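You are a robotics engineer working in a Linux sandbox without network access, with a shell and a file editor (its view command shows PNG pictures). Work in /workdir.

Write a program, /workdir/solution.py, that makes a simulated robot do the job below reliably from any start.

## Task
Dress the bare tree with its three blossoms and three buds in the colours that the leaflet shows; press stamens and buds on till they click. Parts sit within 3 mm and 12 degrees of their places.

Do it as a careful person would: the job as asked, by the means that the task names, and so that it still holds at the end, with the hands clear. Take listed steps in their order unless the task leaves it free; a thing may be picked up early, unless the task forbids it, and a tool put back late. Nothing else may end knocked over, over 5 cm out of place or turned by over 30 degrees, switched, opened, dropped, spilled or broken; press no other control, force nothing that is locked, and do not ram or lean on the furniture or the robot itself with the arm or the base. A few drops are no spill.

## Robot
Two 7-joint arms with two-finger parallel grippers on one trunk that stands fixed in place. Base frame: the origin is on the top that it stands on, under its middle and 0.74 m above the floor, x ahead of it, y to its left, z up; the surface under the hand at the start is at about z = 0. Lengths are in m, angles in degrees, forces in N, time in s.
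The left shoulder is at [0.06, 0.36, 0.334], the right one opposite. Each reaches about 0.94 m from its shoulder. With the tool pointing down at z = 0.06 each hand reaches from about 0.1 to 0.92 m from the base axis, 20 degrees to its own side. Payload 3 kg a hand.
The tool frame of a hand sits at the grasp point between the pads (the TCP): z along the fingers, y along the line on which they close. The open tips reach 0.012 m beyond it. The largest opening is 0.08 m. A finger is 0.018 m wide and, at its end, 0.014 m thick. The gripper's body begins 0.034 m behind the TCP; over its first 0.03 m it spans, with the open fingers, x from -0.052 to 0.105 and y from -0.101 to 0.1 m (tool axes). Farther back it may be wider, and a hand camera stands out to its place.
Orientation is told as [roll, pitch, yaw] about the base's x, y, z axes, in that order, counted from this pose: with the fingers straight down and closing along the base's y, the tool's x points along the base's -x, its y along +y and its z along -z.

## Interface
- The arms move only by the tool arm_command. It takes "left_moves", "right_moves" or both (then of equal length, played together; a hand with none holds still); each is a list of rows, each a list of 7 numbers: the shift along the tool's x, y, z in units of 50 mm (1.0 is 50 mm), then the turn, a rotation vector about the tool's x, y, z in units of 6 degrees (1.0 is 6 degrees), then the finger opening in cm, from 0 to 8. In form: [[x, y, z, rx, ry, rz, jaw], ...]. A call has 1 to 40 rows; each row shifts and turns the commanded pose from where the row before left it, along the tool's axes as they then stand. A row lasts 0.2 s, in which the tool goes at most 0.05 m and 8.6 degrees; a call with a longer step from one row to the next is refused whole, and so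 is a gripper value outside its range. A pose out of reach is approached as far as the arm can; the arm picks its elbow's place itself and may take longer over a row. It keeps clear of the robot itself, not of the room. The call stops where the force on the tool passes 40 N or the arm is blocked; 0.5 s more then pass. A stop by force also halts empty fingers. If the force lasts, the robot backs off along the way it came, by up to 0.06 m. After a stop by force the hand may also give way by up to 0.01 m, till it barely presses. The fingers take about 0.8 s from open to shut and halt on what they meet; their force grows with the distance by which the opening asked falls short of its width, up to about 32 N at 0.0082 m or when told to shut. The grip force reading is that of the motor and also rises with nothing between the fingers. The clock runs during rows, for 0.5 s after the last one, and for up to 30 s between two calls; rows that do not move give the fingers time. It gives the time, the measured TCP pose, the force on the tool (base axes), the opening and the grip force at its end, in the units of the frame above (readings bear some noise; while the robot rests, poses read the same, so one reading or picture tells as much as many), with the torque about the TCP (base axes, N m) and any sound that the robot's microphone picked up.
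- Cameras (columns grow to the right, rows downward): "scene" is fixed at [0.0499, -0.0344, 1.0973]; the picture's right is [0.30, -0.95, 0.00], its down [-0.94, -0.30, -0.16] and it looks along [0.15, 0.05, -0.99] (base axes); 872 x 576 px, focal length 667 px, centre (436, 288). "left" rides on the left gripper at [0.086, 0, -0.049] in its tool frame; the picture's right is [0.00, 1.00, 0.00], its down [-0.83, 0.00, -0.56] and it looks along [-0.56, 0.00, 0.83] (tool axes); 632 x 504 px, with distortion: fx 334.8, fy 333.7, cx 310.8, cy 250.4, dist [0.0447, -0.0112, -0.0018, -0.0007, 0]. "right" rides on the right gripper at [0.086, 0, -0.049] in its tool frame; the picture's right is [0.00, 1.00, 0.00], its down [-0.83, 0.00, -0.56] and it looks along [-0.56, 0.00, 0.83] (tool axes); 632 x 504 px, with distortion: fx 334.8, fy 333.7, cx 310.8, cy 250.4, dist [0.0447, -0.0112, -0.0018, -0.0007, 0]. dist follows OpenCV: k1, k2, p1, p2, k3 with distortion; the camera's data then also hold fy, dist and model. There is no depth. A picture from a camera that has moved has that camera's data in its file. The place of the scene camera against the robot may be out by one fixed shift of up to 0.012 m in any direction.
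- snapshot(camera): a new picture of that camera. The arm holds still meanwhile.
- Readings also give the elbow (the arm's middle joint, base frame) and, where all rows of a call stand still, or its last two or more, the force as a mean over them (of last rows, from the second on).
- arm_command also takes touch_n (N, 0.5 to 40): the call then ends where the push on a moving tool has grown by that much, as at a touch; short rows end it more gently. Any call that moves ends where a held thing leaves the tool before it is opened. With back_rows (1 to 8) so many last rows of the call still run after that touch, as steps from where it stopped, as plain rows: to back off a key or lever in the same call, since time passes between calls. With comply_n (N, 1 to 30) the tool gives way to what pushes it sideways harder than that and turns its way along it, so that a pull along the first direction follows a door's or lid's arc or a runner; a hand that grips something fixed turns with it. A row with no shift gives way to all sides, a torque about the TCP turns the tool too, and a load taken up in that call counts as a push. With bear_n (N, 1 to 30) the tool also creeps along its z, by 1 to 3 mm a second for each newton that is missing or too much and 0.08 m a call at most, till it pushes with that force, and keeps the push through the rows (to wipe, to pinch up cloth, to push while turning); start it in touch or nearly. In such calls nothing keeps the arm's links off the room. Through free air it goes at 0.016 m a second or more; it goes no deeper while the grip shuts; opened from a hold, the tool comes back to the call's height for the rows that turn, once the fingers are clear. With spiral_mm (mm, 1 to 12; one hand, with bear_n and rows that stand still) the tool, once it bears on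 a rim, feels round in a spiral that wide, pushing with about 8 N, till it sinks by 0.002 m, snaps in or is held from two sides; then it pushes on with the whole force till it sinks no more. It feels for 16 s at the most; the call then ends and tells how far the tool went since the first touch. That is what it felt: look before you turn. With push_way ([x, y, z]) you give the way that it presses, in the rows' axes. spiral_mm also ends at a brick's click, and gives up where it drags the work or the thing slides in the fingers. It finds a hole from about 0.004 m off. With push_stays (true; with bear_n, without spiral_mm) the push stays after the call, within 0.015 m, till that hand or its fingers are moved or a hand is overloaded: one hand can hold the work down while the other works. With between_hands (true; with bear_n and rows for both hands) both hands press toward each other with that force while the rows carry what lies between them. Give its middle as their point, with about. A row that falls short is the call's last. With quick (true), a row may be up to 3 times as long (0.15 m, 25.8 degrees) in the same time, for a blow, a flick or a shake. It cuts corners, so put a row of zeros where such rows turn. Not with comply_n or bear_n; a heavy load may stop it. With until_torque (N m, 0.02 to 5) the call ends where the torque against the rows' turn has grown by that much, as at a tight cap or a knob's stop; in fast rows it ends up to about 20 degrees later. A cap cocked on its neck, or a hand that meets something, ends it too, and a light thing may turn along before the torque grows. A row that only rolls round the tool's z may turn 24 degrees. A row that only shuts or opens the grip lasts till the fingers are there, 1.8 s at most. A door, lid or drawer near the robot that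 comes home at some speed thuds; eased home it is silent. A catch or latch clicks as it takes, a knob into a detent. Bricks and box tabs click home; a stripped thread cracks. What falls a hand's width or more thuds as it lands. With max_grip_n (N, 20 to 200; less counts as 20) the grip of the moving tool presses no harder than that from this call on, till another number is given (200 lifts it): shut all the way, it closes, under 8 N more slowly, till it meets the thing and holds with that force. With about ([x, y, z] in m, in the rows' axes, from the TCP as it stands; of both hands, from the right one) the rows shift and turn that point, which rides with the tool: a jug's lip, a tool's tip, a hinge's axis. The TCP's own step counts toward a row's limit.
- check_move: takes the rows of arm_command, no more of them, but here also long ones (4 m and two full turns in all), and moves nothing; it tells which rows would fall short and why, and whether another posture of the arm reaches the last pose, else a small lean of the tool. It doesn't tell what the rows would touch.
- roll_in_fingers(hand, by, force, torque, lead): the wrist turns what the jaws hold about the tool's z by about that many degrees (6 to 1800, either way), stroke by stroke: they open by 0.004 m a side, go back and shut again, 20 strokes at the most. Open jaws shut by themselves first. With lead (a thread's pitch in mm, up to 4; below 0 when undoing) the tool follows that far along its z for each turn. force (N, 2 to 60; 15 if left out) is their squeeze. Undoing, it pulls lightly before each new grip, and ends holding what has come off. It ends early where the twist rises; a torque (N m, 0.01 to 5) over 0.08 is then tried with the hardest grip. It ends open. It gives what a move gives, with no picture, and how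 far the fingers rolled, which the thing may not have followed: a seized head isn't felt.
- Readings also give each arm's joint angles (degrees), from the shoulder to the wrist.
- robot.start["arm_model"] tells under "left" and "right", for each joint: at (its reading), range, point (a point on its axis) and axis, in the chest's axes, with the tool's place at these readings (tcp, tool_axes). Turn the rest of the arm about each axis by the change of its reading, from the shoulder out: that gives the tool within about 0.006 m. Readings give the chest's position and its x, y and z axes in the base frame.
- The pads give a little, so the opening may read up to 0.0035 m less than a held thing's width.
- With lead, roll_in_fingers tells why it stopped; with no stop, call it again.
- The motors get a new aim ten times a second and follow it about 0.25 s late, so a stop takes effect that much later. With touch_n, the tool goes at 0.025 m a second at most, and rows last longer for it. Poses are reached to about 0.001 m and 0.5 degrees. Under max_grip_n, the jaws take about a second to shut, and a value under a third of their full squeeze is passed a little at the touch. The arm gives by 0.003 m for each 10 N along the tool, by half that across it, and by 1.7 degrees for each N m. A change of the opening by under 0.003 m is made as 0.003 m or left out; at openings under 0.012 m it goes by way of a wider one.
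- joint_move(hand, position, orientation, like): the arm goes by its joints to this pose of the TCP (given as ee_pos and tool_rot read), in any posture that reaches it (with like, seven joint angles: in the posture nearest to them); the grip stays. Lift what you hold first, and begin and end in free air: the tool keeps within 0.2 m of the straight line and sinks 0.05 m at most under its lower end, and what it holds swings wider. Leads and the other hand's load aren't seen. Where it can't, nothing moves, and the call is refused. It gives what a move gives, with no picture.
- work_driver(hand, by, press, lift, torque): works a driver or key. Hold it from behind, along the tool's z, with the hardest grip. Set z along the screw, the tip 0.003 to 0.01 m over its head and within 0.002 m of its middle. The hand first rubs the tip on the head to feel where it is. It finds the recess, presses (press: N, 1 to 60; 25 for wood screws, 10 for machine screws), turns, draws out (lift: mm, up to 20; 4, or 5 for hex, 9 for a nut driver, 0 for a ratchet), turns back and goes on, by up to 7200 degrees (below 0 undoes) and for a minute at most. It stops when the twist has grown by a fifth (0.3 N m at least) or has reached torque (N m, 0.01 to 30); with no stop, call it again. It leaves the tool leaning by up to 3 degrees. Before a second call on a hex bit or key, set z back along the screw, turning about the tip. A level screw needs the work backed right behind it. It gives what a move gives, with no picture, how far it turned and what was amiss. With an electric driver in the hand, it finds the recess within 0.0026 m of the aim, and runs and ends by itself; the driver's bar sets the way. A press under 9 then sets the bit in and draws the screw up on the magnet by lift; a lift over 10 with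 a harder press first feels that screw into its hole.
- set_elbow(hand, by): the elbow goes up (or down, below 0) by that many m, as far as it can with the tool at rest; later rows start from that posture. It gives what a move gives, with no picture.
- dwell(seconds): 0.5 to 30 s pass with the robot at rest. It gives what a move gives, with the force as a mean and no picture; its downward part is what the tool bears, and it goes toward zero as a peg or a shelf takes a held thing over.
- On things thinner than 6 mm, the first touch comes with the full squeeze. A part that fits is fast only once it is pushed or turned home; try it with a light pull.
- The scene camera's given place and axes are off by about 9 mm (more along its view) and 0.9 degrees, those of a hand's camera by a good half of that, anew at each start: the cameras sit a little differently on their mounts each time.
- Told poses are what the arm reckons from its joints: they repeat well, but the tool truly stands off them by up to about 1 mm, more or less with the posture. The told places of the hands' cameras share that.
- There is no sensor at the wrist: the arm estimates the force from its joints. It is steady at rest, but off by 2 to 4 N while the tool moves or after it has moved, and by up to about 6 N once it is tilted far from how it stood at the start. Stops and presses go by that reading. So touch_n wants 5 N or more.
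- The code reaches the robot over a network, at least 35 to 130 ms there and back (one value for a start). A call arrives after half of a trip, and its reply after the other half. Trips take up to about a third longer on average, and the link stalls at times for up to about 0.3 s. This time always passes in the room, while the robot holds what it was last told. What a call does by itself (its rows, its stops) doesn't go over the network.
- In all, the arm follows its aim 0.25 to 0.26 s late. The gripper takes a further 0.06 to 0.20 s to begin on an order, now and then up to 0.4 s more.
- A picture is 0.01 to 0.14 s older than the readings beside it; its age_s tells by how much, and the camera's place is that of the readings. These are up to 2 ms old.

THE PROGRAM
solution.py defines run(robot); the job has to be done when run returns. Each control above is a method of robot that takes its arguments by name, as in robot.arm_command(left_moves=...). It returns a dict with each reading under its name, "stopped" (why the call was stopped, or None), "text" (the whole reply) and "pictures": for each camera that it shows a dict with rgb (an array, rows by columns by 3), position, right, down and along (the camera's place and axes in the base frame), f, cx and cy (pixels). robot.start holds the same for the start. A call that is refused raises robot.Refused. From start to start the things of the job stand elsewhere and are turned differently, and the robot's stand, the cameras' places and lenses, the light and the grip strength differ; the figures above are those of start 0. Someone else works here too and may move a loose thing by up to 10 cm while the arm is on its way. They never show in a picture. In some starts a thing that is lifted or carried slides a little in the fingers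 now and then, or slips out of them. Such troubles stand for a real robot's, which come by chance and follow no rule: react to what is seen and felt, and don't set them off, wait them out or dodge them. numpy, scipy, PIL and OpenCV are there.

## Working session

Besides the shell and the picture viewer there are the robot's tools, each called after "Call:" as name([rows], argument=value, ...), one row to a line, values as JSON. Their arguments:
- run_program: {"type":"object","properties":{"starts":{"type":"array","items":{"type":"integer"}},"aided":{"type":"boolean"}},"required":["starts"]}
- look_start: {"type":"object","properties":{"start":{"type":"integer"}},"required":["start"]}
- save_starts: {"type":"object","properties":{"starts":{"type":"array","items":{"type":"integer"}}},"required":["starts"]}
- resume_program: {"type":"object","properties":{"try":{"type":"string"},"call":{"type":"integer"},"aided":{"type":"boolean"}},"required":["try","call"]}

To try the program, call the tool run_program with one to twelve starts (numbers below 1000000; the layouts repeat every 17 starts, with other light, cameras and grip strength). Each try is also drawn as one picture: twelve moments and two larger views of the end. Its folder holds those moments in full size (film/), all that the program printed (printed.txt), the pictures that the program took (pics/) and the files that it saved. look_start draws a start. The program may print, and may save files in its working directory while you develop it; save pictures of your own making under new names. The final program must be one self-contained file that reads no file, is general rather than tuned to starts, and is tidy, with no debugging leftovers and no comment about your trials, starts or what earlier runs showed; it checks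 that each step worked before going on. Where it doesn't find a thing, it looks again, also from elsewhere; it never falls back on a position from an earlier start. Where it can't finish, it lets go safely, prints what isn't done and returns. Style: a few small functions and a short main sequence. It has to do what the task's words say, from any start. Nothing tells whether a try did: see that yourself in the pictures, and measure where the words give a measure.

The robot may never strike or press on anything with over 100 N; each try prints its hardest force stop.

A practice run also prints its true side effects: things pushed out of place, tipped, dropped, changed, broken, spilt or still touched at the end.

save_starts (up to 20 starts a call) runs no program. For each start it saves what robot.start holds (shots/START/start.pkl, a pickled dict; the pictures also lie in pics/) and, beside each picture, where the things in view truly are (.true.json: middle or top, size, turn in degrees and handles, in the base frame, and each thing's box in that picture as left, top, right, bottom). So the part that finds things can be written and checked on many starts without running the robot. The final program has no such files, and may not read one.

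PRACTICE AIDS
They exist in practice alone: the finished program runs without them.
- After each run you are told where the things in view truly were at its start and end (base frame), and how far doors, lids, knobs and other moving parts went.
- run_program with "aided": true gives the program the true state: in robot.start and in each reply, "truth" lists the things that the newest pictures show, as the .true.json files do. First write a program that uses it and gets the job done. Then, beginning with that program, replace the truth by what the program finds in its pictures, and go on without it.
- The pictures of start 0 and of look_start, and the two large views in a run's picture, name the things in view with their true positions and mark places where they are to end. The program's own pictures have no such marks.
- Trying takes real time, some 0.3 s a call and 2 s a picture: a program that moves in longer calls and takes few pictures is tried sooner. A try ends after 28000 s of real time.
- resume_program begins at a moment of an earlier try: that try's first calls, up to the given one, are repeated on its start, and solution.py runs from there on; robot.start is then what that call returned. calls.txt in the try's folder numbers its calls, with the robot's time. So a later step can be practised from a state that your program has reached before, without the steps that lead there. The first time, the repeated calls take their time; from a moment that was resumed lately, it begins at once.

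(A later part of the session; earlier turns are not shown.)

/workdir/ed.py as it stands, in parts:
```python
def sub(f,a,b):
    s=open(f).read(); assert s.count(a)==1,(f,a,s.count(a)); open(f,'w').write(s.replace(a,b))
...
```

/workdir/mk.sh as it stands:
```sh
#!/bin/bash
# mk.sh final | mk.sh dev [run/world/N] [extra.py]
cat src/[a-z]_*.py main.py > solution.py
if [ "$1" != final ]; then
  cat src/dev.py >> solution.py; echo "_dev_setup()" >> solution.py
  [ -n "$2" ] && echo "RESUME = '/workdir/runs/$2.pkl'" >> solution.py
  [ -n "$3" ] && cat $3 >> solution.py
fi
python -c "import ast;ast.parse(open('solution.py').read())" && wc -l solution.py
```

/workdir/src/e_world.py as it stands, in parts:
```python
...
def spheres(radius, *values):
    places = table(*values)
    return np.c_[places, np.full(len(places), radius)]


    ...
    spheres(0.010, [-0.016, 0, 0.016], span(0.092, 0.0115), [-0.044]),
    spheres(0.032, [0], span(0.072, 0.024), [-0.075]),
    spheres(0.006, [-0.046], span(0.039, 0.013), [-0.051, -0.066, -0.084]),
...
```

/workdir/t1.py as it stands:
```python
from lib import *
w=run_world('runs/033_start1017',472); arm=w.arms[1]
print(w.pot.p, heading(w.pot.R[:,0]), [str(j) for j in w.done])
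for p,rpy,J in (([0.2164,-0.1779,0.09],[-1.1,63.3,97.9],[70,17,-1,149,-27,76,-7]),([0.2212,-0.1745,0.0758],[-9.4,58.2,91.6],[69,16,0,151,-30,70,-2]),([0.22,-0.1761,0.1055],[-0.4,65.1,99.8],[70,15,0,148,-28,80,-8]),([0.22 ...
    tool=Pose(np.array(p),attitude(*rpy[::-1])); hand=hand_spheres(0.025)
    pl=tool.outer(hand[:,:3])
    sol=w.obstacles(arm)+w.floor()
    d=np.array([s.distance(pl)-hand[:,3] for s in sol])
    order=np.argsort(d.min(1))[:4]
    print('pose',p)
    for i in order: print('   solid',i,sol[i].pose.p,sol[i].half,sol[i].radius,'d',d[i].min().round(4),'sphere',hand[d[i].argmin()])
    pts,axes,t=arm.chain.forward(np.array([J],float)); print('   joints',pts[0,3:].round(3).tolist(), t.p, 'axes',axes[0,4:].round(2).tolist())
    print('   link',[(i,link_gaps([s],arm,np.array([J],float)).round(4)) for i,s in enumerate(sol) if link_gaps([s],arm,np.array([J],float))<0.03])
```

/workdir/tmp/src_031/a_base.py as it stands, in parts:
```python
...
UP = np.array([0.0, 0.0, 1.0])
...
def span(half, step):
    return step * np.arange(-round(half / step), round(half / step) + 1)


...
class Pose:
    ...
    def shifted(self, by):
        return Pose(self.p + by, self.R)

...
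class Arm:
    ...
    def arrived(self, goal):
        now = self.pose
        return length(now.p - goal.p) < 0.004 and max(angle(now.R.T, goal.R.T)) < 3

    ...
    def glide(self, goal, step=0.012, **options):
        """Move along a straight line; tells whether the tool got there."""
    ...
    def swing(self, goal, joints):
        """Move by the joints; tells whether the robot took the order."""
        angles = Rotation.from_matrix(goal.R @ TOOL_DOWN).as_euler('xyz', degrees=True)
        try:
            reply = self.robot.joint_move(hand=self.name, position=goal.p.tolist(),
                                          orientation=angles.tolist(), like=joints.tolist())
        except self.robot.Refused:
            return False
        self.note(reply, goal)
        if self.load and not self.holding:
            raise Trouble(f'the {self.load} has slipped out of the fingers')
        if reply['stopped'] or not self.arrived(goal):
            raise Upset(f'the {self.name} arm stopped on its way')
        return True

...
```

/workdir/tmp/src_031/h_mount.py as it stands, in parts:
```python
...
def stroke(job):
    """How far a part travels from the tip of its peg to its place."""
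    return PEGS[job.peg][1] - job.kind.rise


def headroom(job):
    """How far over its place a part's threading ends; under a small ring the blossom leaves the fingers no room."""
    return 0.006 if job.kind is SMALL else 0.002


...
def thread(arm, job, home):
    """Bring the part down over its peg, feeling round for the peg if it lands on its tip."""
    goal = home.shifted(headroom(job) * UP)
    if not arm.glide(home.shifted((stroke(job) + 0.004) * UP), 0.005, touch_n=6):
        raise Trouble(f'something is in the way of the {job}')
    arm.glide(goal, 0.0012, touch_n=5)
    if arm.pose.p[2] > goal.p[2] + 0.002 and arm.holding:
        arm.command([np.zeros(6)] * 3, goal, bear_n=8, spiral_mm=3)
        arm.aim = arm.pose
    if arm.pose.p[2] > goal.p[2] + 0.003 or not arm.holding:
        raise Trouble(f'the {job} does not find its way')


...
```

View /workdir/tmp/v.png

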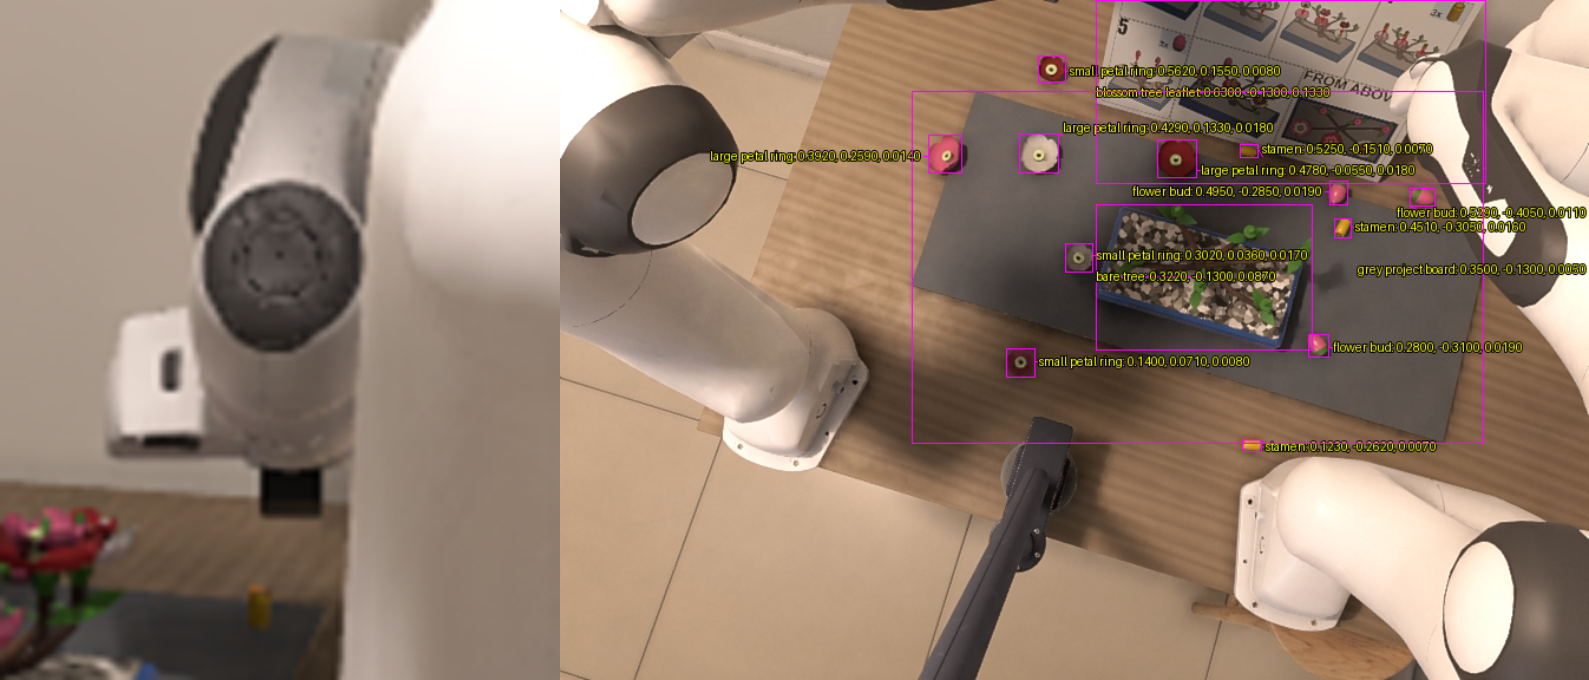

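```bash
cd /workdir && python - <<'E'
from ed import *
sub('src/e_world.py',"spheres(0.032, [0], span(0.072, 0.024), [-0.075]),","spheres(0.032, [0], span(0.072, 0.024), [-0.075, -0.125]),")
sub('src/a_base.py',"""        if reply['stopped'] or not self.arrived(goal):
            raise Upset""","""        if reply['stopped'] or not self.arrived(goal):
            self.dead_ends.append(joints)
            raise Upset""")
sub('src/h_mount.py',"""    goal = home.shifted(headroom(job) * UP)
    if not arm.glide(home.shifted((stroke(job) + 0.004) * UP), 0.005, touch_n=6):
""","""    above, goal = home.shifted((stroke(job) + 0.004) * UP), home.shifted(headroom(job) * UP)
    arm.glide(above, 0.005, touch_n=8)
    if not arm.arrived(above):
""")
E
OMP_NUM_THREADS=1 python t1.py | grep -v joints | head -30; cat plan_test.py
```

```text
[0.3203 0.0698 0.0461] -0.15991593424470502 ['pink large ring on peg 1', 'red large ring on peg 2', 'white large ring on peg 3', 'white small ring on peg 1', 'pink small ring on peg 2', 'red small ring on peg 3', 'yellow stamen on peg 1']
pose [0.2164, -0.1779, 0.09]
   solid 38 [ 0.29   -0.0143  0.1156] (0, 0, np.float64(0.011000000000000003)) 0.03 d -0.0057 sphere [ 0.    -0.072 -0.125  0.032]
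   solid 41 [ 0.29   -0.0143  0.1231] (0, 0, np.float64(0.009500000000000008)) 0.0215 d -0.003 sphere [ 0.    -0.072 -0.125  0.032]
   solid 32 [ 0.29   -0.0142  0.1216] (0, 0, np.float64(0.014499999999999999)) 0.0063999999999999994 d 0.0099 sphere [ 0.    -0.072 -0.125  0.032]
   solid 23 [ 0.29   -0.0142  0.0901] (0, 0, np.float64(0.012999999999999998)) 0.032 d 0.0141 sphere [ 0.    -0.072 -0.125  0.032]
   link []
pose [0.2212, -0.1745, 0.0758]
   solid 38 [ 0.29   -0.0143  0.1156] (0, 0, np.float64(0.011000000000000003)) 0.03 d -0.0042 sphere [ 0.    -0.072 -0.125  0.032]
   solid 41 [ 0.29   -0.0143  0.1231] (0, 0, np.float64(0.009500000000000008)) 0.0215 d -0.001 sphere [ 0.    -0.072 -0.125  0.032]
   solid 32 [ 0.29   -0.0142  0.1216] (0, 0, np.float64(0.014499999999999999)) 0.0063999999999999994 d 0.0121 sphere [ 0.    -0.072 -0.125  0.032]
   solid 23 [ 0.29   -0.0142  0.0901] (0, 0, np.float64(0.012999999999999998)) 0.032 d 0.0151 sphere [ 0.    -0.072 -0.125  0.032]
   link []
pose [0.22, -0.1761, 0.1055]
   solid 41 [ 0.29   -0.0143  0.1231] (0, 0, np.float64(0.009500000000000008)) 0.0215 d 0.001 sphere [ 0.    -0.072 -0.125  0.032]
   solid 38 [ 0.29   -0.0143  0.1156] (0, 0, np.float64(0.011000000000000003)) 0.03 d 0.002 sphere [ 0.    -0.072 -0.125  0.032]
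   solid 32 [ 0.29   -0.0142  0.1216] (0, 0, np.float64(0.014499999999999999)) 0.0063999999999999994 d 0.0102 sphere [ 0.    -0.072 -0.125  0.032]
   solid 23 [ 0.29   -0.0142  0.0901] (0, 0, np.float64(0.012999999999999998)) 0.032 d 0.0242 sphere [ 0.    -0.072 -0.125  0.032]
   link [(1, array([0.0273]))]
pose [0.22, -0.1761, 0.066]
   solid 38 [ 0.29   -0.0143  0.1156] (0, 0, np.float64(0.011000000000000003)) 0.03 d -0.0198 sphere [ 0.    -0.072 -0.125  0.032]
   solid 23 [ 0.29   -0.0142  0.0901] (0, 0, np.float64(0.012999999999999998)) 0.032 d -0.0132 sphere [ 0.    -0.072 -0.125  0.032]
   solid 41 [ 0.29   -0.0143  0.1231] (0, 0, np.float64(0.009500000000000008)) 0.0215 d -0.0113 sphere [ 0.    -0.072 -0.125  0.032]
   solid 32 [ 0.29   -0.0142  0.1216] (0, 0, np.float64(0.014499999999999999)) 0.0063999999999999994 d 0.0039 sphere [ 0.    -0.072 -0.125  0.032]
   link [(1, array([0.0265]))]
from lib import *
import sys,time
class Fake:
    class Refused(Exception): pass
    def __init__(s,n):
        s.start=pickle.load(open(f'shots/{n%17}/start.pkl','rb')); s.moves=0
    def joint_move(s,hand,position,orientation,like):
        s.moves+=1; s.top=max(getattr(s,'top',0),position[2])
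        return {'stopped':None,hand+'_ee_pos':position,hand+'_tool_rot':orientation,hand+'_joint angles':like}
def layout(s,seed=0):
    r=Fake(s); st=dict(r.start); w=World([Arm(r,n,st) for n in('left','right')]); T=LAY[s]
    lf=np.array([t for t in T if 'leaflet' in t['name']][0]['centre']); b=np.array(([t['centre'] for t in T if 'board' in t['name']]+[{12:[.35,-.03,0],13:[.3,.02,0],14:[.35,.07,0]}.get(s)])[0])
    lf0=np.array([t for t in LAY[0] if 'leaflet' in t['name']][0]['centre'])
    w.board=level_pose(*b[:2],0.009); w.pot=level_pose(b[0]-0.03,b[1],0.046); w.panel=Pose(W[17]['panel'][0]-lf0+lf,np.eye(3))
    rng=np.random.default_rng(seed+s)
    for t in T:
        if t['name'] in KIND:
            k=KIND[t['name']]; ax=true_axis(t)
            if k.family=='ring' and t['tilt']>5:
                off=np.array(t['centre'])-b; e=abs(off[:2])-BOARD_HALF[:2]; i=e.argmax(); d=np.zeros(3); d[i]=np.sign(off[i]); ax=UP*np.cos(np.radians(t['tilt']))+d*np.sin(np.radians(t['tilt']))
            elif t['tilt']==90 and seed: ax=turn(UP,rng.uniform(0,360))@ax
            w.loose.append(Part(k,'x',standing(k,np.array(t['centre']),ax),True))
    for a in w.arms: a.swing(a.parking,a.parked_joints[0])
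    return r,w
import lib
G=lib.__dict__; orig=G['travel']
def tv(world,arm,goal,joints):
    try: orig(world,arm,goal,joints)
    except Trouble as e:
        obs=world.obstacles(arm)+world.floor(); hand=hand_spheres(max(arm.jaw,arm.width),arm.load)
        for nm,q,told in(('from',arm.joints,arm.pose),('to  ',joints,goal)):
            pts,_,t=arm.chain.forward(q[None])
            H=np.array([hand_gaps([o],t,hand)[0] for o in obs]); L=np.array([link_gaps([o],arm,q[None])[0] for o in obs])
            print('  ',arm.name,nm,np.round(told.p,3),np.round(Rotation.from_matrix(told.R@TOOL_DOWN).as_euler('xyz',degrees=True)).astype(int),np.round(q).astype(int),f'hand {H.min()*1000:.0f}',np.round(obs[H.argmin()].pose.p,2),f'link {L.min()*1000:.0f}',np.round(obs[L.argmin()].pose.p,2))
        raise
G['travel']=tv
if __name__=='__main__':
  for s in map(int,sys.argv[2:]):
    r,w=layout(s,int(sys.argv[1])); t0=time.time(); out=[]
    for job in [Job(p,k,'x') for k in(LARGE,SMALL,STAMEN) for p in range(3)]+[Job(p,BUD,'x') for p in(3,4,5)]:
        fin={a:[heading(t.R[:,1])-90 for t,_ in ways_to_peg(w,a,job)[:16]] for a in w.arms}
        part=[p for p in w.loose if p.kind is job.kind][0]; line=f"{job.kind.name[:2]}{job.peg}[{''.join(a.name[0] for a in fin if fin[a])}]"
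        for a in w.arms: a.dead_ends=[]
        for it in range(6):
            try:
                for a in w.arms: a.snap=lambda:None; a.look=lambda:None; a.jaw=0.04; a.state[a.name+'_width']=0.04
                list(look_twice(w,part.middle))
                g=best_grip(w,part,fin)
                if not g: line+=f' NOGRIP{part.middle}'; w.loose.remove(part); break
                a=g.arm; line+=f' {a.name[0]}{g.cost:.0f}'
                a.jaw=g.jaw; go(w,a,approach(g.tool),g.joints); w.loose.remove(part); a.load=None; a.swing(g.lifted,a.chain.solve(stack([g.lifted]),a.joints)[0][0]); a.load=g.load; a.jaw=0; a.state[a.name+'_width']=g.widths[0]
                if g.regrips==0:
                    r.top=0; go(w,a,*ways_to_peg(w,a,job)[0]); line+=f'^{r.top*100:.0f} tw{w.mistwist(job.kind,heading((a.pose@a.load.pose).R[:,0])):.0f}'; a.load=None; break
                tool,j,part=best_way_down(w,a,fin); r.top=0; m=r.moves; go(w,a,approach(tool,SKIM),j); line+=f'^{r.top*100:.0f}/{r.moves-m}'; a.load=None; a.swing(approach(tool),a.chain.solve(stack([approach(tool)]),a.joints)[0][0]); w.loose.append(part)
            except Trouble as e:
                line+=f' TROUBLE {e} {part.middle}'
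                if part not in w.loose: w.loose.append(part)
                for a in w.arms: a.load=None
        if part in w.loose: w.loose.remove(part); line+=' FAILED'
        w.done.append(job); out.append(line)
    print(s,f'{time.time()-t0:.0f}s',r.moves,' | '.join(out),flush=True)
```

```bash
cd /workdir && export OMP_NUM_THREADS=1; (timeout 560 python plan_test.py 1 0 1 2 3 4 5 6 7 8 > tmp/pa.txt 2>&1 & timeout 560 python plan_test.py 1 9 10 11 12 13 14 15 16 > tmp/pb.txt 2>&1; wait); cat tmp/pa.txt tmp/pb.txt | cut -c1-520
```

```text
0 118s 293 la0[lr] l126^4/3 l24^19 tw1 | la1[lr] r38^20 tw2 | la2[l] l30^20 tw1 | sm0[lr] l139^4/2 l24^19 tw0 | sm1[lr] l128^5/2 r30^20 tw1 | sm2[l] l34^22 tw0 | st0[lr] r485^25/11 l23^19 tw0 | st1[lr] r279^7/4 r162^5/3 r23^20 tw0 | st2[l] r500^8/6 r157^5/3 l26^24 tw0 | bu3[lr] r291^6/3 r145^6/2 r23^21 tw0 | bu4[lr] r282^5/4 r149^5/3 r25^21 tw0 | bu5[lr] r340^5/4 r147^5/4 r25^19 tw0
1 114s 319 la0[lr] r37^19 tw0 | la1[lr] l28^22 tw0 | la2[lr] l129^4/2 r40^19 tw0 | sm0[lr] l26^19 tw0 | sm1[lr] l128^4/1 l25^20 tw2 | sm2[lr] l133^19/11 r44^20 tw0 | st0[lr] l409^12/5 r149^5/4 l39^20 tw0 | st1[lr] l175^6/3 l25^20 tw0 | st2[lr] r346^12/9 r149^5/4 r25^18 tw0 | bu3[lr] l255^4/1 r134^6/6 l35^21 tw0 | bu4[lr] l388^25/14 l157^5/4 r37^25 tw0 | bu5[lr] r299^5/3 r145^6/5 l37^19 tw0
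2 74s 300 la0[r] r42^19 tw0 | la1[lr] l188^9/7 l24^20 tw1 | la2[lr] r140^11/7 r43^20 tw1 | sm0[r] l130^4/3 r45^19 tw1 | sm1[lr] l125^4/2 l25^20 tw2 | sm2[lr] l90^31 tw1 | st0[r] l279^6/4 l153^6/5 r22^20 tw0 | st1[lr] l161^6/6 r24^20 tw0 | st2[lr] r309^5/4 r145^5/3 r23^18 tw0 | bu3[lr] r189^5/4 r23^20 tw0 | bu4[lr] l336^6/5 r34^21 tw0 | bu5[lr] r142^6/3 l35^19 tw0
3 89s 297 la0[lr] l134^19 tw0 | la1[lr] l125^4/2 l25^20 tw0 | la2[lr] r135^14/6 l27^24 tw0 | sm0[lr] l127^4/4 l24^19 tw0 | sm1[lr] l35^20 tw0 | sm2[lr] l24^21 tw0 | st0[lr] r330^4/2 r136^4/6 r28^22 tw0 | st1[lr] r279^25/13 l144^6/3 l23^20 tw0 | st2[lr] l373^6/4 l148^6/5 l24^21 tw0 | bu3[lr] r142^5/3 l40^20 tw0 | bu4[lr] r162^7/4 l36^21 tw0 | bu5[lr] l215^8/5 l35^19 tw0
4 99s 290 la0[r] r45^19 tw1 | la1[lr] l37^20 tw2 | la2[lr] l273^7/3 l25^27 tw1 | sm0[r] r152^20/11 r24^20 tw1 | sm1[lr] l127^4/6 l25^20 tw1 | sm2[lr] r49^21 tw1 | st0[r] r148^6/3 r23^23 tw0 | st1[lr] r340^4/3 r148^5/5 l36^21 tw0 | st2[lr] l355^18/7 r141^6/4 r24^18 tw0 | bu3[lr] r389^6/3 r146^5/3 r24^20 tw0 | bu4[lr] r285^4/2 r143^5/6 l37^21 tw0 | bu5[lr] r200^6/3 l34^19 tw0
9 85s 303 la0[lr] l42^19 tw2 | la1[lr] l24^20 tw0 | la2[lr] l46^19 tw6 | sm0[lr] l242^6/3 r41^19 tw3 | sm1[lr] l134^6/2 r40^20 tw1 | sm2[lr] l28^21 tw0 | st0[lr] r322^6/3 r153^5/3 r38^19 tw0 | st1[lr] r318^14/7 r151^5/5 r34^20 tw0 | st2[lr] l334^25/13 r155^6/5 r34^20 tw0 | bu3[lr] r256^4/3 r162^5/4 r30^20 tw0 | bu4[lr] r153^6/2 r23^21 tw0 | bu5[lr] l270^15/5 r134^5/3 l39^19 tw0
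10 84s 300 la0[lr] l26^19 tw0 | la1[lr] l34^21 tw0 | la2[lr] l128^5/3 r36^20 tw0 | sm0[lr] l269^6/4 r36^19 tw1 | sm1[lr] l85^20 tw2 | sm2[lr] l125^4/1 r42^19 tw0 | st0[lr] r271^3/3 r147^5/5 r29^21 tw0 | st1[lr] r272^17/9 l139^5/3 r37^20 tw0 | st2[lr] r152^5/5 r22^19 tw0 | bu3[lr] l163^6/3 l42^20 tw0 | bu4[lr] l354^7/5 r141^5/4 l39^21 tw0 | bu5[lr] l360^18/6 r141^5/3 l39^19 tw0
11 65s 268 la0[lr] l126^19/7 r40^19 tw0 | la1[lr] l128^5/3 r37^20 tw0 | la2[lr] l198^5/4 r39^19 tw1 | sm0[lr] r111^21 tw2 | sm1[lr] l23^20 tw0 | sm2[lr] l27^21 tw0 | st0[lr] r232^7/4 l41^20 tw0 | st1[lr] r381^10/5 l39^20 tw0 | st2[lr] r267^4/5 r155^5/7 l39^18 tw0 | bu3[lr] r243^8/4 l42^20 tw0 | bu4[lr] l193^12/5 r40^21 tw0 | bu5[lr] r253^6/6 r32^19 tw0
12 76s 282 la0[lr] l28^19 tw0 | la1[lr] l23^20 tw0 | la2[lr] r34^20 tw0 | sm0[lr] l132^4/4 r39^19 tw1 | sm1[lr] l151^6/3 l24^20 tw2 | sm2[lr] l128^5/3 r40^20 tw0 | st0[lr] r268^6/6 r137^5/3 r38^20 tw0 | st1[lr] l361^18/8 r138^5/4 r44^20 tw0 | st2[lr] r339^4/2 r138^5/3 l37^18 tw0 | bu3[lr] r142^5/5 l42^20 tw0 | bu4[lr] r269^4/3 r155^5/4 l39^21 tw0 | bu5[lr] r154^6/2 r25^19 tw0
13 72s 308 la0[r] r38^19 tw2 | la1[lr] l26^20 tw0 | la2[lr] r240^7/5 l24^19 tw0 | sm0[r] l130^4/2 r37^19 tw1 | sm1[lr] r189^24/10 r38^20 tw3 | sm2[lr] l25^22 tw0 | st0[r] l230^18/13 r36^19 tw0 | st1[lr] l162^5/6 r29^20 tw0 | st2[lr] r399^4/3 r146^4/10 r28^18 tw0 | bu3[lr] r254^4/4 r143^6/8 r28^20 tw0 | bu4[lr] r149^6/5 l40^21 tw0 | bu5[lr] r271^4/3 r142^5/3 l39^19 tw0
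14 65s 269 la0[r] r39^19 tw0 | la1[lr] l26^20 tw0 | la2[lr] l135^6/4 r42^20 tw0 | sm0[r] l131^4/7 r40^19 tw0 | sm1[lr] r44^20 tw2 | sm2[lr] l31^20 tw3 | st0[r] r350^6/5 r137^5/4 r22^20 tw0 | st1[lr] r170^10/8 l32^20 tw0 | st2[lr] r206^7/4 l36^18 tw0 | bu3[lr] r139^4/4 r30^20 tw0 | bu4[lr] r138^6/5 r24^21 tw0 | bu5[lr] l396^8/5 r146^8/4 l34^19 tw0
15 74s 267 la0[r] r39^19 tw2 | la1[lr] l40^20 tw3 | la2[lr] l24^23 tw0 | sm0[r] l126^4/3 r43^19 tw1 | sm1[lr] l28^20 tw0 | sm2[lr] l127^4/3 r42^19 tw1 | st0[r] l173^5/5 r41^21 tw0 | st1[lr] r142^6/3 l43^22 tw0 | st2[lr] r360^5/3 r139^6/4 l35^18 tw0 | bu3[lr] r259^4/3 r144^5/3 r25^21 tw0 | bu4[lr] r143^5/3 l36^21 tw0 | bu5[lr] l442^12/6 r139^5/3 l35^19 tw0
```

```bash
cd /workdir && export OMP_NUM_THREADS=1; (timeout 500 python plan_test.py 1 5 6 7 > tmp/pa.txt 2>&1 & timeout 500 python plan_test.py 1 8 16 > tmp/pb.txt 2>&1; wait); cat tmp/pa.txt tmp/pb.txt | cut -c1-520; bash mk.sh final
```

```text
5 63s 274 la0[lr] l23^19 tw0 | la1[lr] l128^5/4 l25^20 tw0 | la2[lr] l135^25/12 l24^26 tw0 | sm0[lr] l131^4/2 r35^20 tw0 | sm1[lr] l87^20 tw0 | sm2[lr] l23^19 tw0 | st0[lr] r279^14/11 r153^6/5 r34^19 tw0 | st1[lr] r167^5/3 r25^22 tw0 | st2[lr] r225^4/4 r24^18 tw0 | bu3[lr] r285^8/4 r24^22 tw0 | bu4[lr] r317^4/3 r137^4/4 r23^21 tw0 | bu5[lr] r179^6/4 l42^19 tw0
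6 59s 332 la0[r] l126^6/6 r39^19 tw0 | la1[lr] l134^4/3 l23^20 tw0 | la2[lr] l138^33/19 l31^20 tw0 | sm0[r] l127^4/1 r43^19 tw2 | sm1[lr] l129^4/3 l26^20 tw0 | sm2[lr] r43^19 tw1 | st0[r] l367^12/7 l138^5/3 r41^19 tw0 | st1[lr] r311^5/4 l155^6/6 r26^20 tw0 | st2[lr] r260^4/2 r142^4/6 l43^19 tw0 | bu3[lr] r146^6/3 l36^21 tw0 | bu4[lr] r256^4/1 r141^6/5 r23^21 tw0 | bu5[lr] r286^5/2 r152^5/4 r25^19 tw0
7 90s 337 la0[lr] l28^19 tw0 | la1[lr] l27^23 tw1 | la2[l] r134^12/6 l24^22 tw0 | sm0[lr] l125^4/2 r41^19 tw0 | sm1[lr] l131^4/2 l24^20 tw0 | sm2[l] l130^4/3 l25^21 tw0 | st0[lr] r256^4/3 r141^5/3 r23^24 tw0 | st1[lr] l383^25/15 r154^6/5 r34^21 tw0 | st2[l] l440^18/12 l140^6/5 l23^21 tw0 | bu3[lr] r224^5/5 l41^20 tw0 | bu4[lr] r254^4/3 r141^5/3 l40^21 tw0 | bu5[lr] l393^10/7 l137^6/5 l22^20 tw0
8 57s 279 la0[r] l128^8/6 r39^19 tw0 | la1[lr] l133^6/6 l30^20 tw1 | la2[lr] l25^19 tw0 | sm0[r] l133^20/13 r30^20 tw2 | sm1[lr] l171^9/5 l29^20 tw0 | sm2[lr] l25^19 tw0 | st0[r] r140^5/5 r26^19 tw0 | st1[lr] r161^5/3 l33^20 tw0 | st2[lr] r268^6/5 r141^5/3 l36^18 tw0 | bu3[lr] r210^6/5 r32^20 tw0 | bu4[lr] l157^5/6 l34^21 tw0 | bu5[lr] r147^5/3 r26^19 tw0
16 62s 303 la0[lr] r34^19 tw1 | la1[lr] l30^20 tw1 | la2[lr] l134^20/11 r38^19 tw0 | sm0[lr] l131^4/2 r40^19 tw1 | sm1[lr] l127^5/3 l26^20 tw2 | sm2[lr] l37^21 tw1 | st0[lr] r143^5/6 r26^21 tw0 | st1[lr] r273^5/5 r24^20 tw0 | st2[lr] r379^12/9 l142^5/3 l23^23 tw0 | bu3[lr] r264^4/5 r150^4/9 r26^20 tw0 | bu4[lr] r262^4/3 r141^4/7 r24^21 tw0 | bu5[lr] l202^6/4 l42^19 tw0
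1805 solution.py
```

Call:
run_program(starts=[2001,2002,2003,2004,2005,2006], aided=false)

```text
start 2001: the program ran to its end; ended at 1085 s after 762 calls; force stops 0; side effects: none; picture: runs/034_start2001/film.png
truly, at the start (base frame, m): large petal ring middle [0.47, 0.286, 0.018], turned -65.0 degrees; small petal ring middle [0.09, 0.163, 0.008], turned 155.0 degrees; large petal ring middle [0.388, 0.317, 0.018], turned 92.0 degrees; small petal ring middle [0.426, 0.069, 0.017], turned 1.0 degrees; large petal ring middle [0.304, 0.186, 0.018], turned 24.0 degrees; small petal ring middle [0.271, 0.374, 0.008], turned -14.0 degrees; stamen middle [0.49, -0.273, 0.016], turned -155.0 degrees; flower bud middle [0.372, -0.405, 0.02], turned 93.0 degrees; stamen middle [0.175, -0.2, 0.007], turned -65.0 degrees; flower bud middle [0.246, -0.199, 0.02], turned 114.0 degrees; stamen middle [0.307, -0.233, 0.016], turned 102.0 degrees; flower bud middle [0.491, -0.374, 0.02], turned -28.0 degrees; blossom tree leaflet middle [0.625, -0.05, 0.133], turned -89.0 degrees; bare tree middle [0.322, -0.03, 0.087], turned -90.0 degrees; grey project board middle [0.35, -0.03, 0.005], turned -90.0 degrees
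truly, at the end (base frame, m): large petal ring middle [0.298, 0.062, 0.122], turned 56.0 degrees; small petal ring middle [0.297, 0.061, 0.13], turned 55.0 degrees; large petal ring middle [0.284, -0.026, 0.136], turned -17.0 degrees; small petal ring middle [0.283, -0.026, 0.144], turned 53.0 degrees; large petal ring middle [0.289, -0.114, 0.116], turned 54.0 degrees; small petal ring middle [0.29, -0.114, 0.124], turned -90.0 degrees; stamen middle [0.29, -0.114, 0.136], turned 41.0 degrees; flower bud middle [0.36, -0.138, 0.151], turned -106.0 degrees; stamen middle [0.284, -0.026, 0.156], turned 161.0 degrees; flower bud middle [0.36, -0.064, 0.171], turned 48.0 degrees; stamen middle [0.298, 0.062, 0.142], turned -37.0 degrees; flower bud middle [0.364, 0.028, 0.159], turned 31.0 degrees
The tree is dressed.

start 2002: the program ran to its end; ended at 937 s after 624 calls; force stops 0; side effects: none; picture: runs/034_start2002/film.png
truly, at the start (base frame, m): large petal ring middle [0.3, 0.23, 0.018], turned -90.0 degrees; small petal ring middle [0.21, 0.285, 0.017], turned 139.0 degrees; large petal ring middle [0.419, 0.315, 0.018], turned 106.0 degrees; small petal ring middle [0.14, 0.13, 0.01], turned 51.0 degrees; large petal ring middle [0.109, 0.222, 0.009], turned -48.0 degrees; small petal ring middle [0.404, 0.394, 0.017], turned -66.0 degrees; stamen middle [0.3, -0.317, 0.016], turned -155.0 degrees; flower bud middle [0.335, -0.262, 0.019], turned 123.0 degrees; stamen middle [0.402, -0.237, 0.016], turned -109.0 degrees; flower bud middle [0.354, -0.335, 0.019], turned -103.0 degrees; stamen middle [0.246, -0.376, 0.007], turned 42.0 degrees; flower bud middle [0.177, -0.242, 0.019], turned 163.0 degrees; blossom tree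 leaflet middle [0.58, 0.02, 0.133], turned -90.0 degrees; bare tree middle [0.272, 0.02, 0.087], turned -90.0 degrees; grey project board middle [0.3, 0.02, 0.005], turned -90.0 degrees
truly, at the end (base frame, m): large petal ring middle [0.248, 0.112, 0.122], turned -160.0 degrees; small petal ring middle [0.249, 0.111, 0.13], turned -15.0 degrees; large petal ring middle [0.235, 0.024, 0.136], turned 57.0 degrees; small petal ring middle [0.234, 0.024, 0.144], turned -20.0 degrees; large petal ring middle [0.241, -0.064, 0.116], turned 57.0 degrees; small petal ring middle [0.24, -0.064, 0.124], turned -163.0 degrees; stamen middle [0.24, -0.064, 0.136], turned -65.0 degrees; flower bud middle [0.31, -0.088, 0.151], turned 28.0 degrees; stamen middle [0.234, 0.024, 0.156], turned -8.0 degrees; flower bud middle [0.31, -0.014, 0.171], turned -27.0 degrees; stamen middle [0.249, 0.112, 0.142], turned -91.0 degrees; flower bud middle [0.314, 0.078, 0.159], turned 11.0 degrees
The tree is dressed.

start 2003: the program ran to its end; ended at 897 s after 578 calls; force stops 0; side effects: none; picture: runs/034_start2003/film.png
truly, at the start (base frame, m): large petal ring middle [0.35, 0.28, 0.018], turned -90.0 degrees; small petal ring middle [0.311, 0.461, 0.01], turned 145.0 degrees; large petal ring middle [0.397, 0.498, 0.009], turned 123.0 degrees; small petal ring middle [0.218, 0.23, 0.017], turned 104.0 degrees; large petal ring middle [0.189, 0.402, 0.013], turned 97.0 degrees; small petal ring middle [0.467, 0.25, 0.017], turned -148.0 degrees; stamen middle [0.171, -0.127, 0.007], turned -111.0 degrees; flower bud middle [0.451, -0.3, 0.019], turned -160.0 degrees; stamen middle [0.201, -0.144, 0.016], turned 103.0 degrees; flower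 bud middle [0.398, -0.304, 0.019], turned 104.0 degrees; stamen middle [0.457, -0.246, 0.016], turned -110.0 degrees; flower bud middle [0.213, 0.011, 0.019], turned 125.0 degrees; blossom tree leaflet middle [0.615, 0.093, 0.133], turned -91.0 degrees; bare tree middle [0.322, 0.07, 0.087], turned -90.0 degrees; grey project board middle [0.35, 0.07, 0.005], turned -90.0 degrees
truly, at the end (base frame, m): large petal ring middle [0.298, 0.162, 0.122], turned -160.0 degrees; small petal ring middle [0.298, 0.162, 0.13], turned 51.0 degrees; large petal ring middle [0.284, 0.075, 0.136], turned 128.0 degrees; small petal ring middle [0.284, 0.074, 0.144], turned 118.0 degrees; large petal ring middle [0.29, -0.014, 0.116], turned -88.0 degrees; small petal ring middle [0.29, -0.014, 0.124], turned -163.0 degrees; stamen middle [0.29, -0.014, 0.136], turned 55.0 degrees; flower bud middle [0.36, 0.036, 0.171], turned 6.0 degrees; stamen middle [0.284, 0.074, 0.156], turned 28.0 degrees; flower bud middle [0.364, 0.128, 0.159], turned 4.0 degrees; stamen middle [0.298, 0.162, 0.142], turned 5.0 degrees; flower bud middle [0.36, -0.038, 0.151], turned 54.0 degrees
The tree is dressed.

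start 2004: the program ran to its end; ended at 938 s after 602 calls; force stops 0; side effects: none; picture: runs/034_start2004/film.png
truly, at the start (base frame, m): large petal ring middle [0.35, 0.28, 0.018], turned -90.0 degrees; small petal ring middle [0.466, 0.448, 0.017], turned 120.0 degrees; large petal ring middle [0.467, 0.172, 0.018], turned -38.0 degrees; small petal ring middle [0.52, 0.368, 0.008], turned 149.0 degrees; large petal ring middle [0.357, 0.524, 0.009], turned -14.0 degrees; small petal ring middle [0.279, 0.318, 0.017], turned 17.0 degrees; stamen middle [0.459, -0.17, 0.016], turned 72.0 degrees; flower bud middle [0.488, -0.217, 0.02], turned 57.0 degrees; stamen middle [0.331, -0.297, 0.016], turned 94.0 degrees; flower bud middle [0.234, -0.304, 0.02], turned -53.0 degrees; stamen middle [0.328, -0.112, 0.016], turned 33.0 degrees; flower bud middle [0.219, -0.02, 0.02], turned -180.0 degrees; blossom tree leaflet middle [0.623, 0.077, 0.133], turned -90.0 degrees
truly, at the end (base frame, m): large petal ring middle [0.298, 0.162, 0.122], turned -90.0 degrees; small petal ring middle [0.298, 0.162, 0.13], turned -17.0 degrees; large petal ring middle [0.285, 0.075, 0.136], turned -17.0 degrees; small petal ring middle [0.284, 0.074, 0.144], turned 53.0 degrees; large petal ring middle [0.291, -0.014, 0.116], turned -160.0 degrees; small petal ring middle [0.29, -0.014, 0.124], turned -18.0 degrees; stamen middle [0.29, -0.014, 0.136], turned 3.0 degrees; flower bud middle [0.364, 0.128, 0.159], turned 39.0 degrees; stamen middle [0.298, 0.162, 0.142], turned -73.0 degrees; flower bud middle [0.36, 0.036, 0.171], turned 5.0 degrees; stamen middle [0.284, 0.074, 0.156], turned -28.0 degrees; flower bud middle [0.36, -0.038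, 0.151], turned -15.0 degrees
Trying again: the red large ring did not come up.
Trying again: the red large ring has slipped out of the fingers.
Trying again: the yellow stamen has slipped out of the fingers.
Trying again: the pink bud did not come up.
The tree is dressed.

start 2005: the program ran to its end; ended at 848 s after 578 calls; force stops 0; side effects: none; picture: runs/034_start2005/film.png
truly, at the start (base frame, m): large petal ring middle [0.276, 0.193, 0.018], turned -151.0 degrees; small petal ring middle [0.201, 0.297, 0.017], turned -35.0 degrees; large petal ring middle [0.436, 0.116, 0.018], turned -102.0 degrees; small petal ring middle [0.4, 0.36, 0.011], turned 121.0 degrees; large petal ring middle [0.159, -0.128, 0.009], turned -95.0 degrees; small petal ring middle [0.484, 0.04, 0.017], turned -154.0 degrees; stamen middle [0.417, -0.399, 0.016], turned 90.0 degrees; flower bud middle [0.254, -0.24, 0.019], turned 170.0 degrees; stamen middle [0.202, -0.396, 0.016], turned -126.0 degrees; flower bud middle [0.29, -0.383, 0.019], turned 136.0 degrees; stamen middle [0.419, -0.141, 0.016], turned 152.0 degrees; flower bud middle [0.385, -0.299, 0.019], turned 161.0 degrees; blossom tree leaflet middle [0.63, -0.03, 0.133], turned -90.0 degrees; bare tree middle [0.322, -0.03, 0.087], turned -90.0 degrees; grey project board middle [0.35, -0.03, 0.005], turned -90.0 degrees
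truly, at the end (base frame, m): large petal ring middle [0.299, 0.062, 0.122], turned -161.0 degrees; small petal ring middle [0.298, 0.062, 0.13], turned -88.0 degrees; large petal ring middle [0.284, -0.026, 0.136], turned -162.0 degrees; small petal ring middle [0.284, -0.026, 0.144], turned 53.0 degrees; large petal ring middle [0.291, -0.114, 0.116], turned -90.0 degrees; small petal ring middle [0.29, -0.114, 0.124], turned 56.0 degrees; stamen middle [0.298, 0.062, 0.142], turned 52.0 degrees; flower bud middle [0.36, -0.138, 0.151], turned -16.0 degrees; stamen middle [0.284, -0.026, 0.156], turned 53.0 degrees; flower bud middle [0.36, -0.064, 0.171], turned -47.0 degrees; stamen middle [0.29, -0.114, 0.136], turned 86.0 degrees; flower bud middle [0.364, 0.028, 0.159], turned -144.0 degrees
The tree is dressed.

start 2006: the program ran to its end; ended at 932 s after 606 calls; force stops 0; side effects: none; picture: runs/034_start2006/film.png
truly, at the start (base frame, m): large petal ring middle [0.392, 0.259, 0.014], turned 5.0 degrees; small petal ring middle [0.302, 0.036, 0.017], turned 83.0 degrees; large petal ring middle [0.478, -0.055, 0.018], turned 115.0 degrees; small petal ring middle [0.14, 0.071, 0.008], turned 23.0 degrees; large petal ring middle [0.429, 0.133, 0.018], turned 166.0 degrees; small petal ring middle [0.562, 0.155, 0.008], turned 114.0 degrees; stamen middle [0.123, -0.262, 0.007], turned 11.0 degrees; flower bud middle [0.529, -0.405, 0.011], turned -162.0 degrees; stamen middle [0.451, -0.305, 0.016], turned -102.0 degrees; flower bud middle [0.495, -0.285, 0.019], turned -97.0 degrees; stamen middle [0.525, -0.151, 0.007], turned 2.0 degrees; flower bud middle [0.28, -0.31, 0.019], turned 138.0 degrees; blossom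 tree leaflet middle [0.63, -0.13, 0.133], turned -90.0 degrees; bare tree middle [0.322, -0.13, 0.087], turned -90.0 degrees; grey project board middle [0.35, -0.13, 0.005], turned -90.0 degrees
truly, at the end (base frame, m): large petal ring middle [0.298, -0.038, 0.122], turned -89.0 degrees; small petal ring middle [0.298, -0.038, 0.13], turned -21.0 degrees; large petal ring middle [0.284, -0.125, 0.136], turned 130.0 degrees; small petal ring middle [0.284, -0.126, 0.144], turned -18.0 degrees; large petal ring middle [0.29, -0.214, 0.116], turned -19.0 degrees; small petal ring middle [0.29, -0.214, 0.124], turned 54.0 degrees; stamen middle [0.284, -0.126, 0.156], turned 65.0 degrees; flower bud middle [0.364, -0.072, 0.159], turned 36.0 degrees; stamen middle [0.298, -0.038, 0.142], turned -51.0 degrees; flower bud middle [0.36, -0.238, 0.151], turned -114.0 degrees; stamen middle [0.29, -0.214, 0.136], turned -7.0 degrees; flower bud middle [0.36, -0.164, 0.171], turned 52.0 degrees
The tree is dressed.
```

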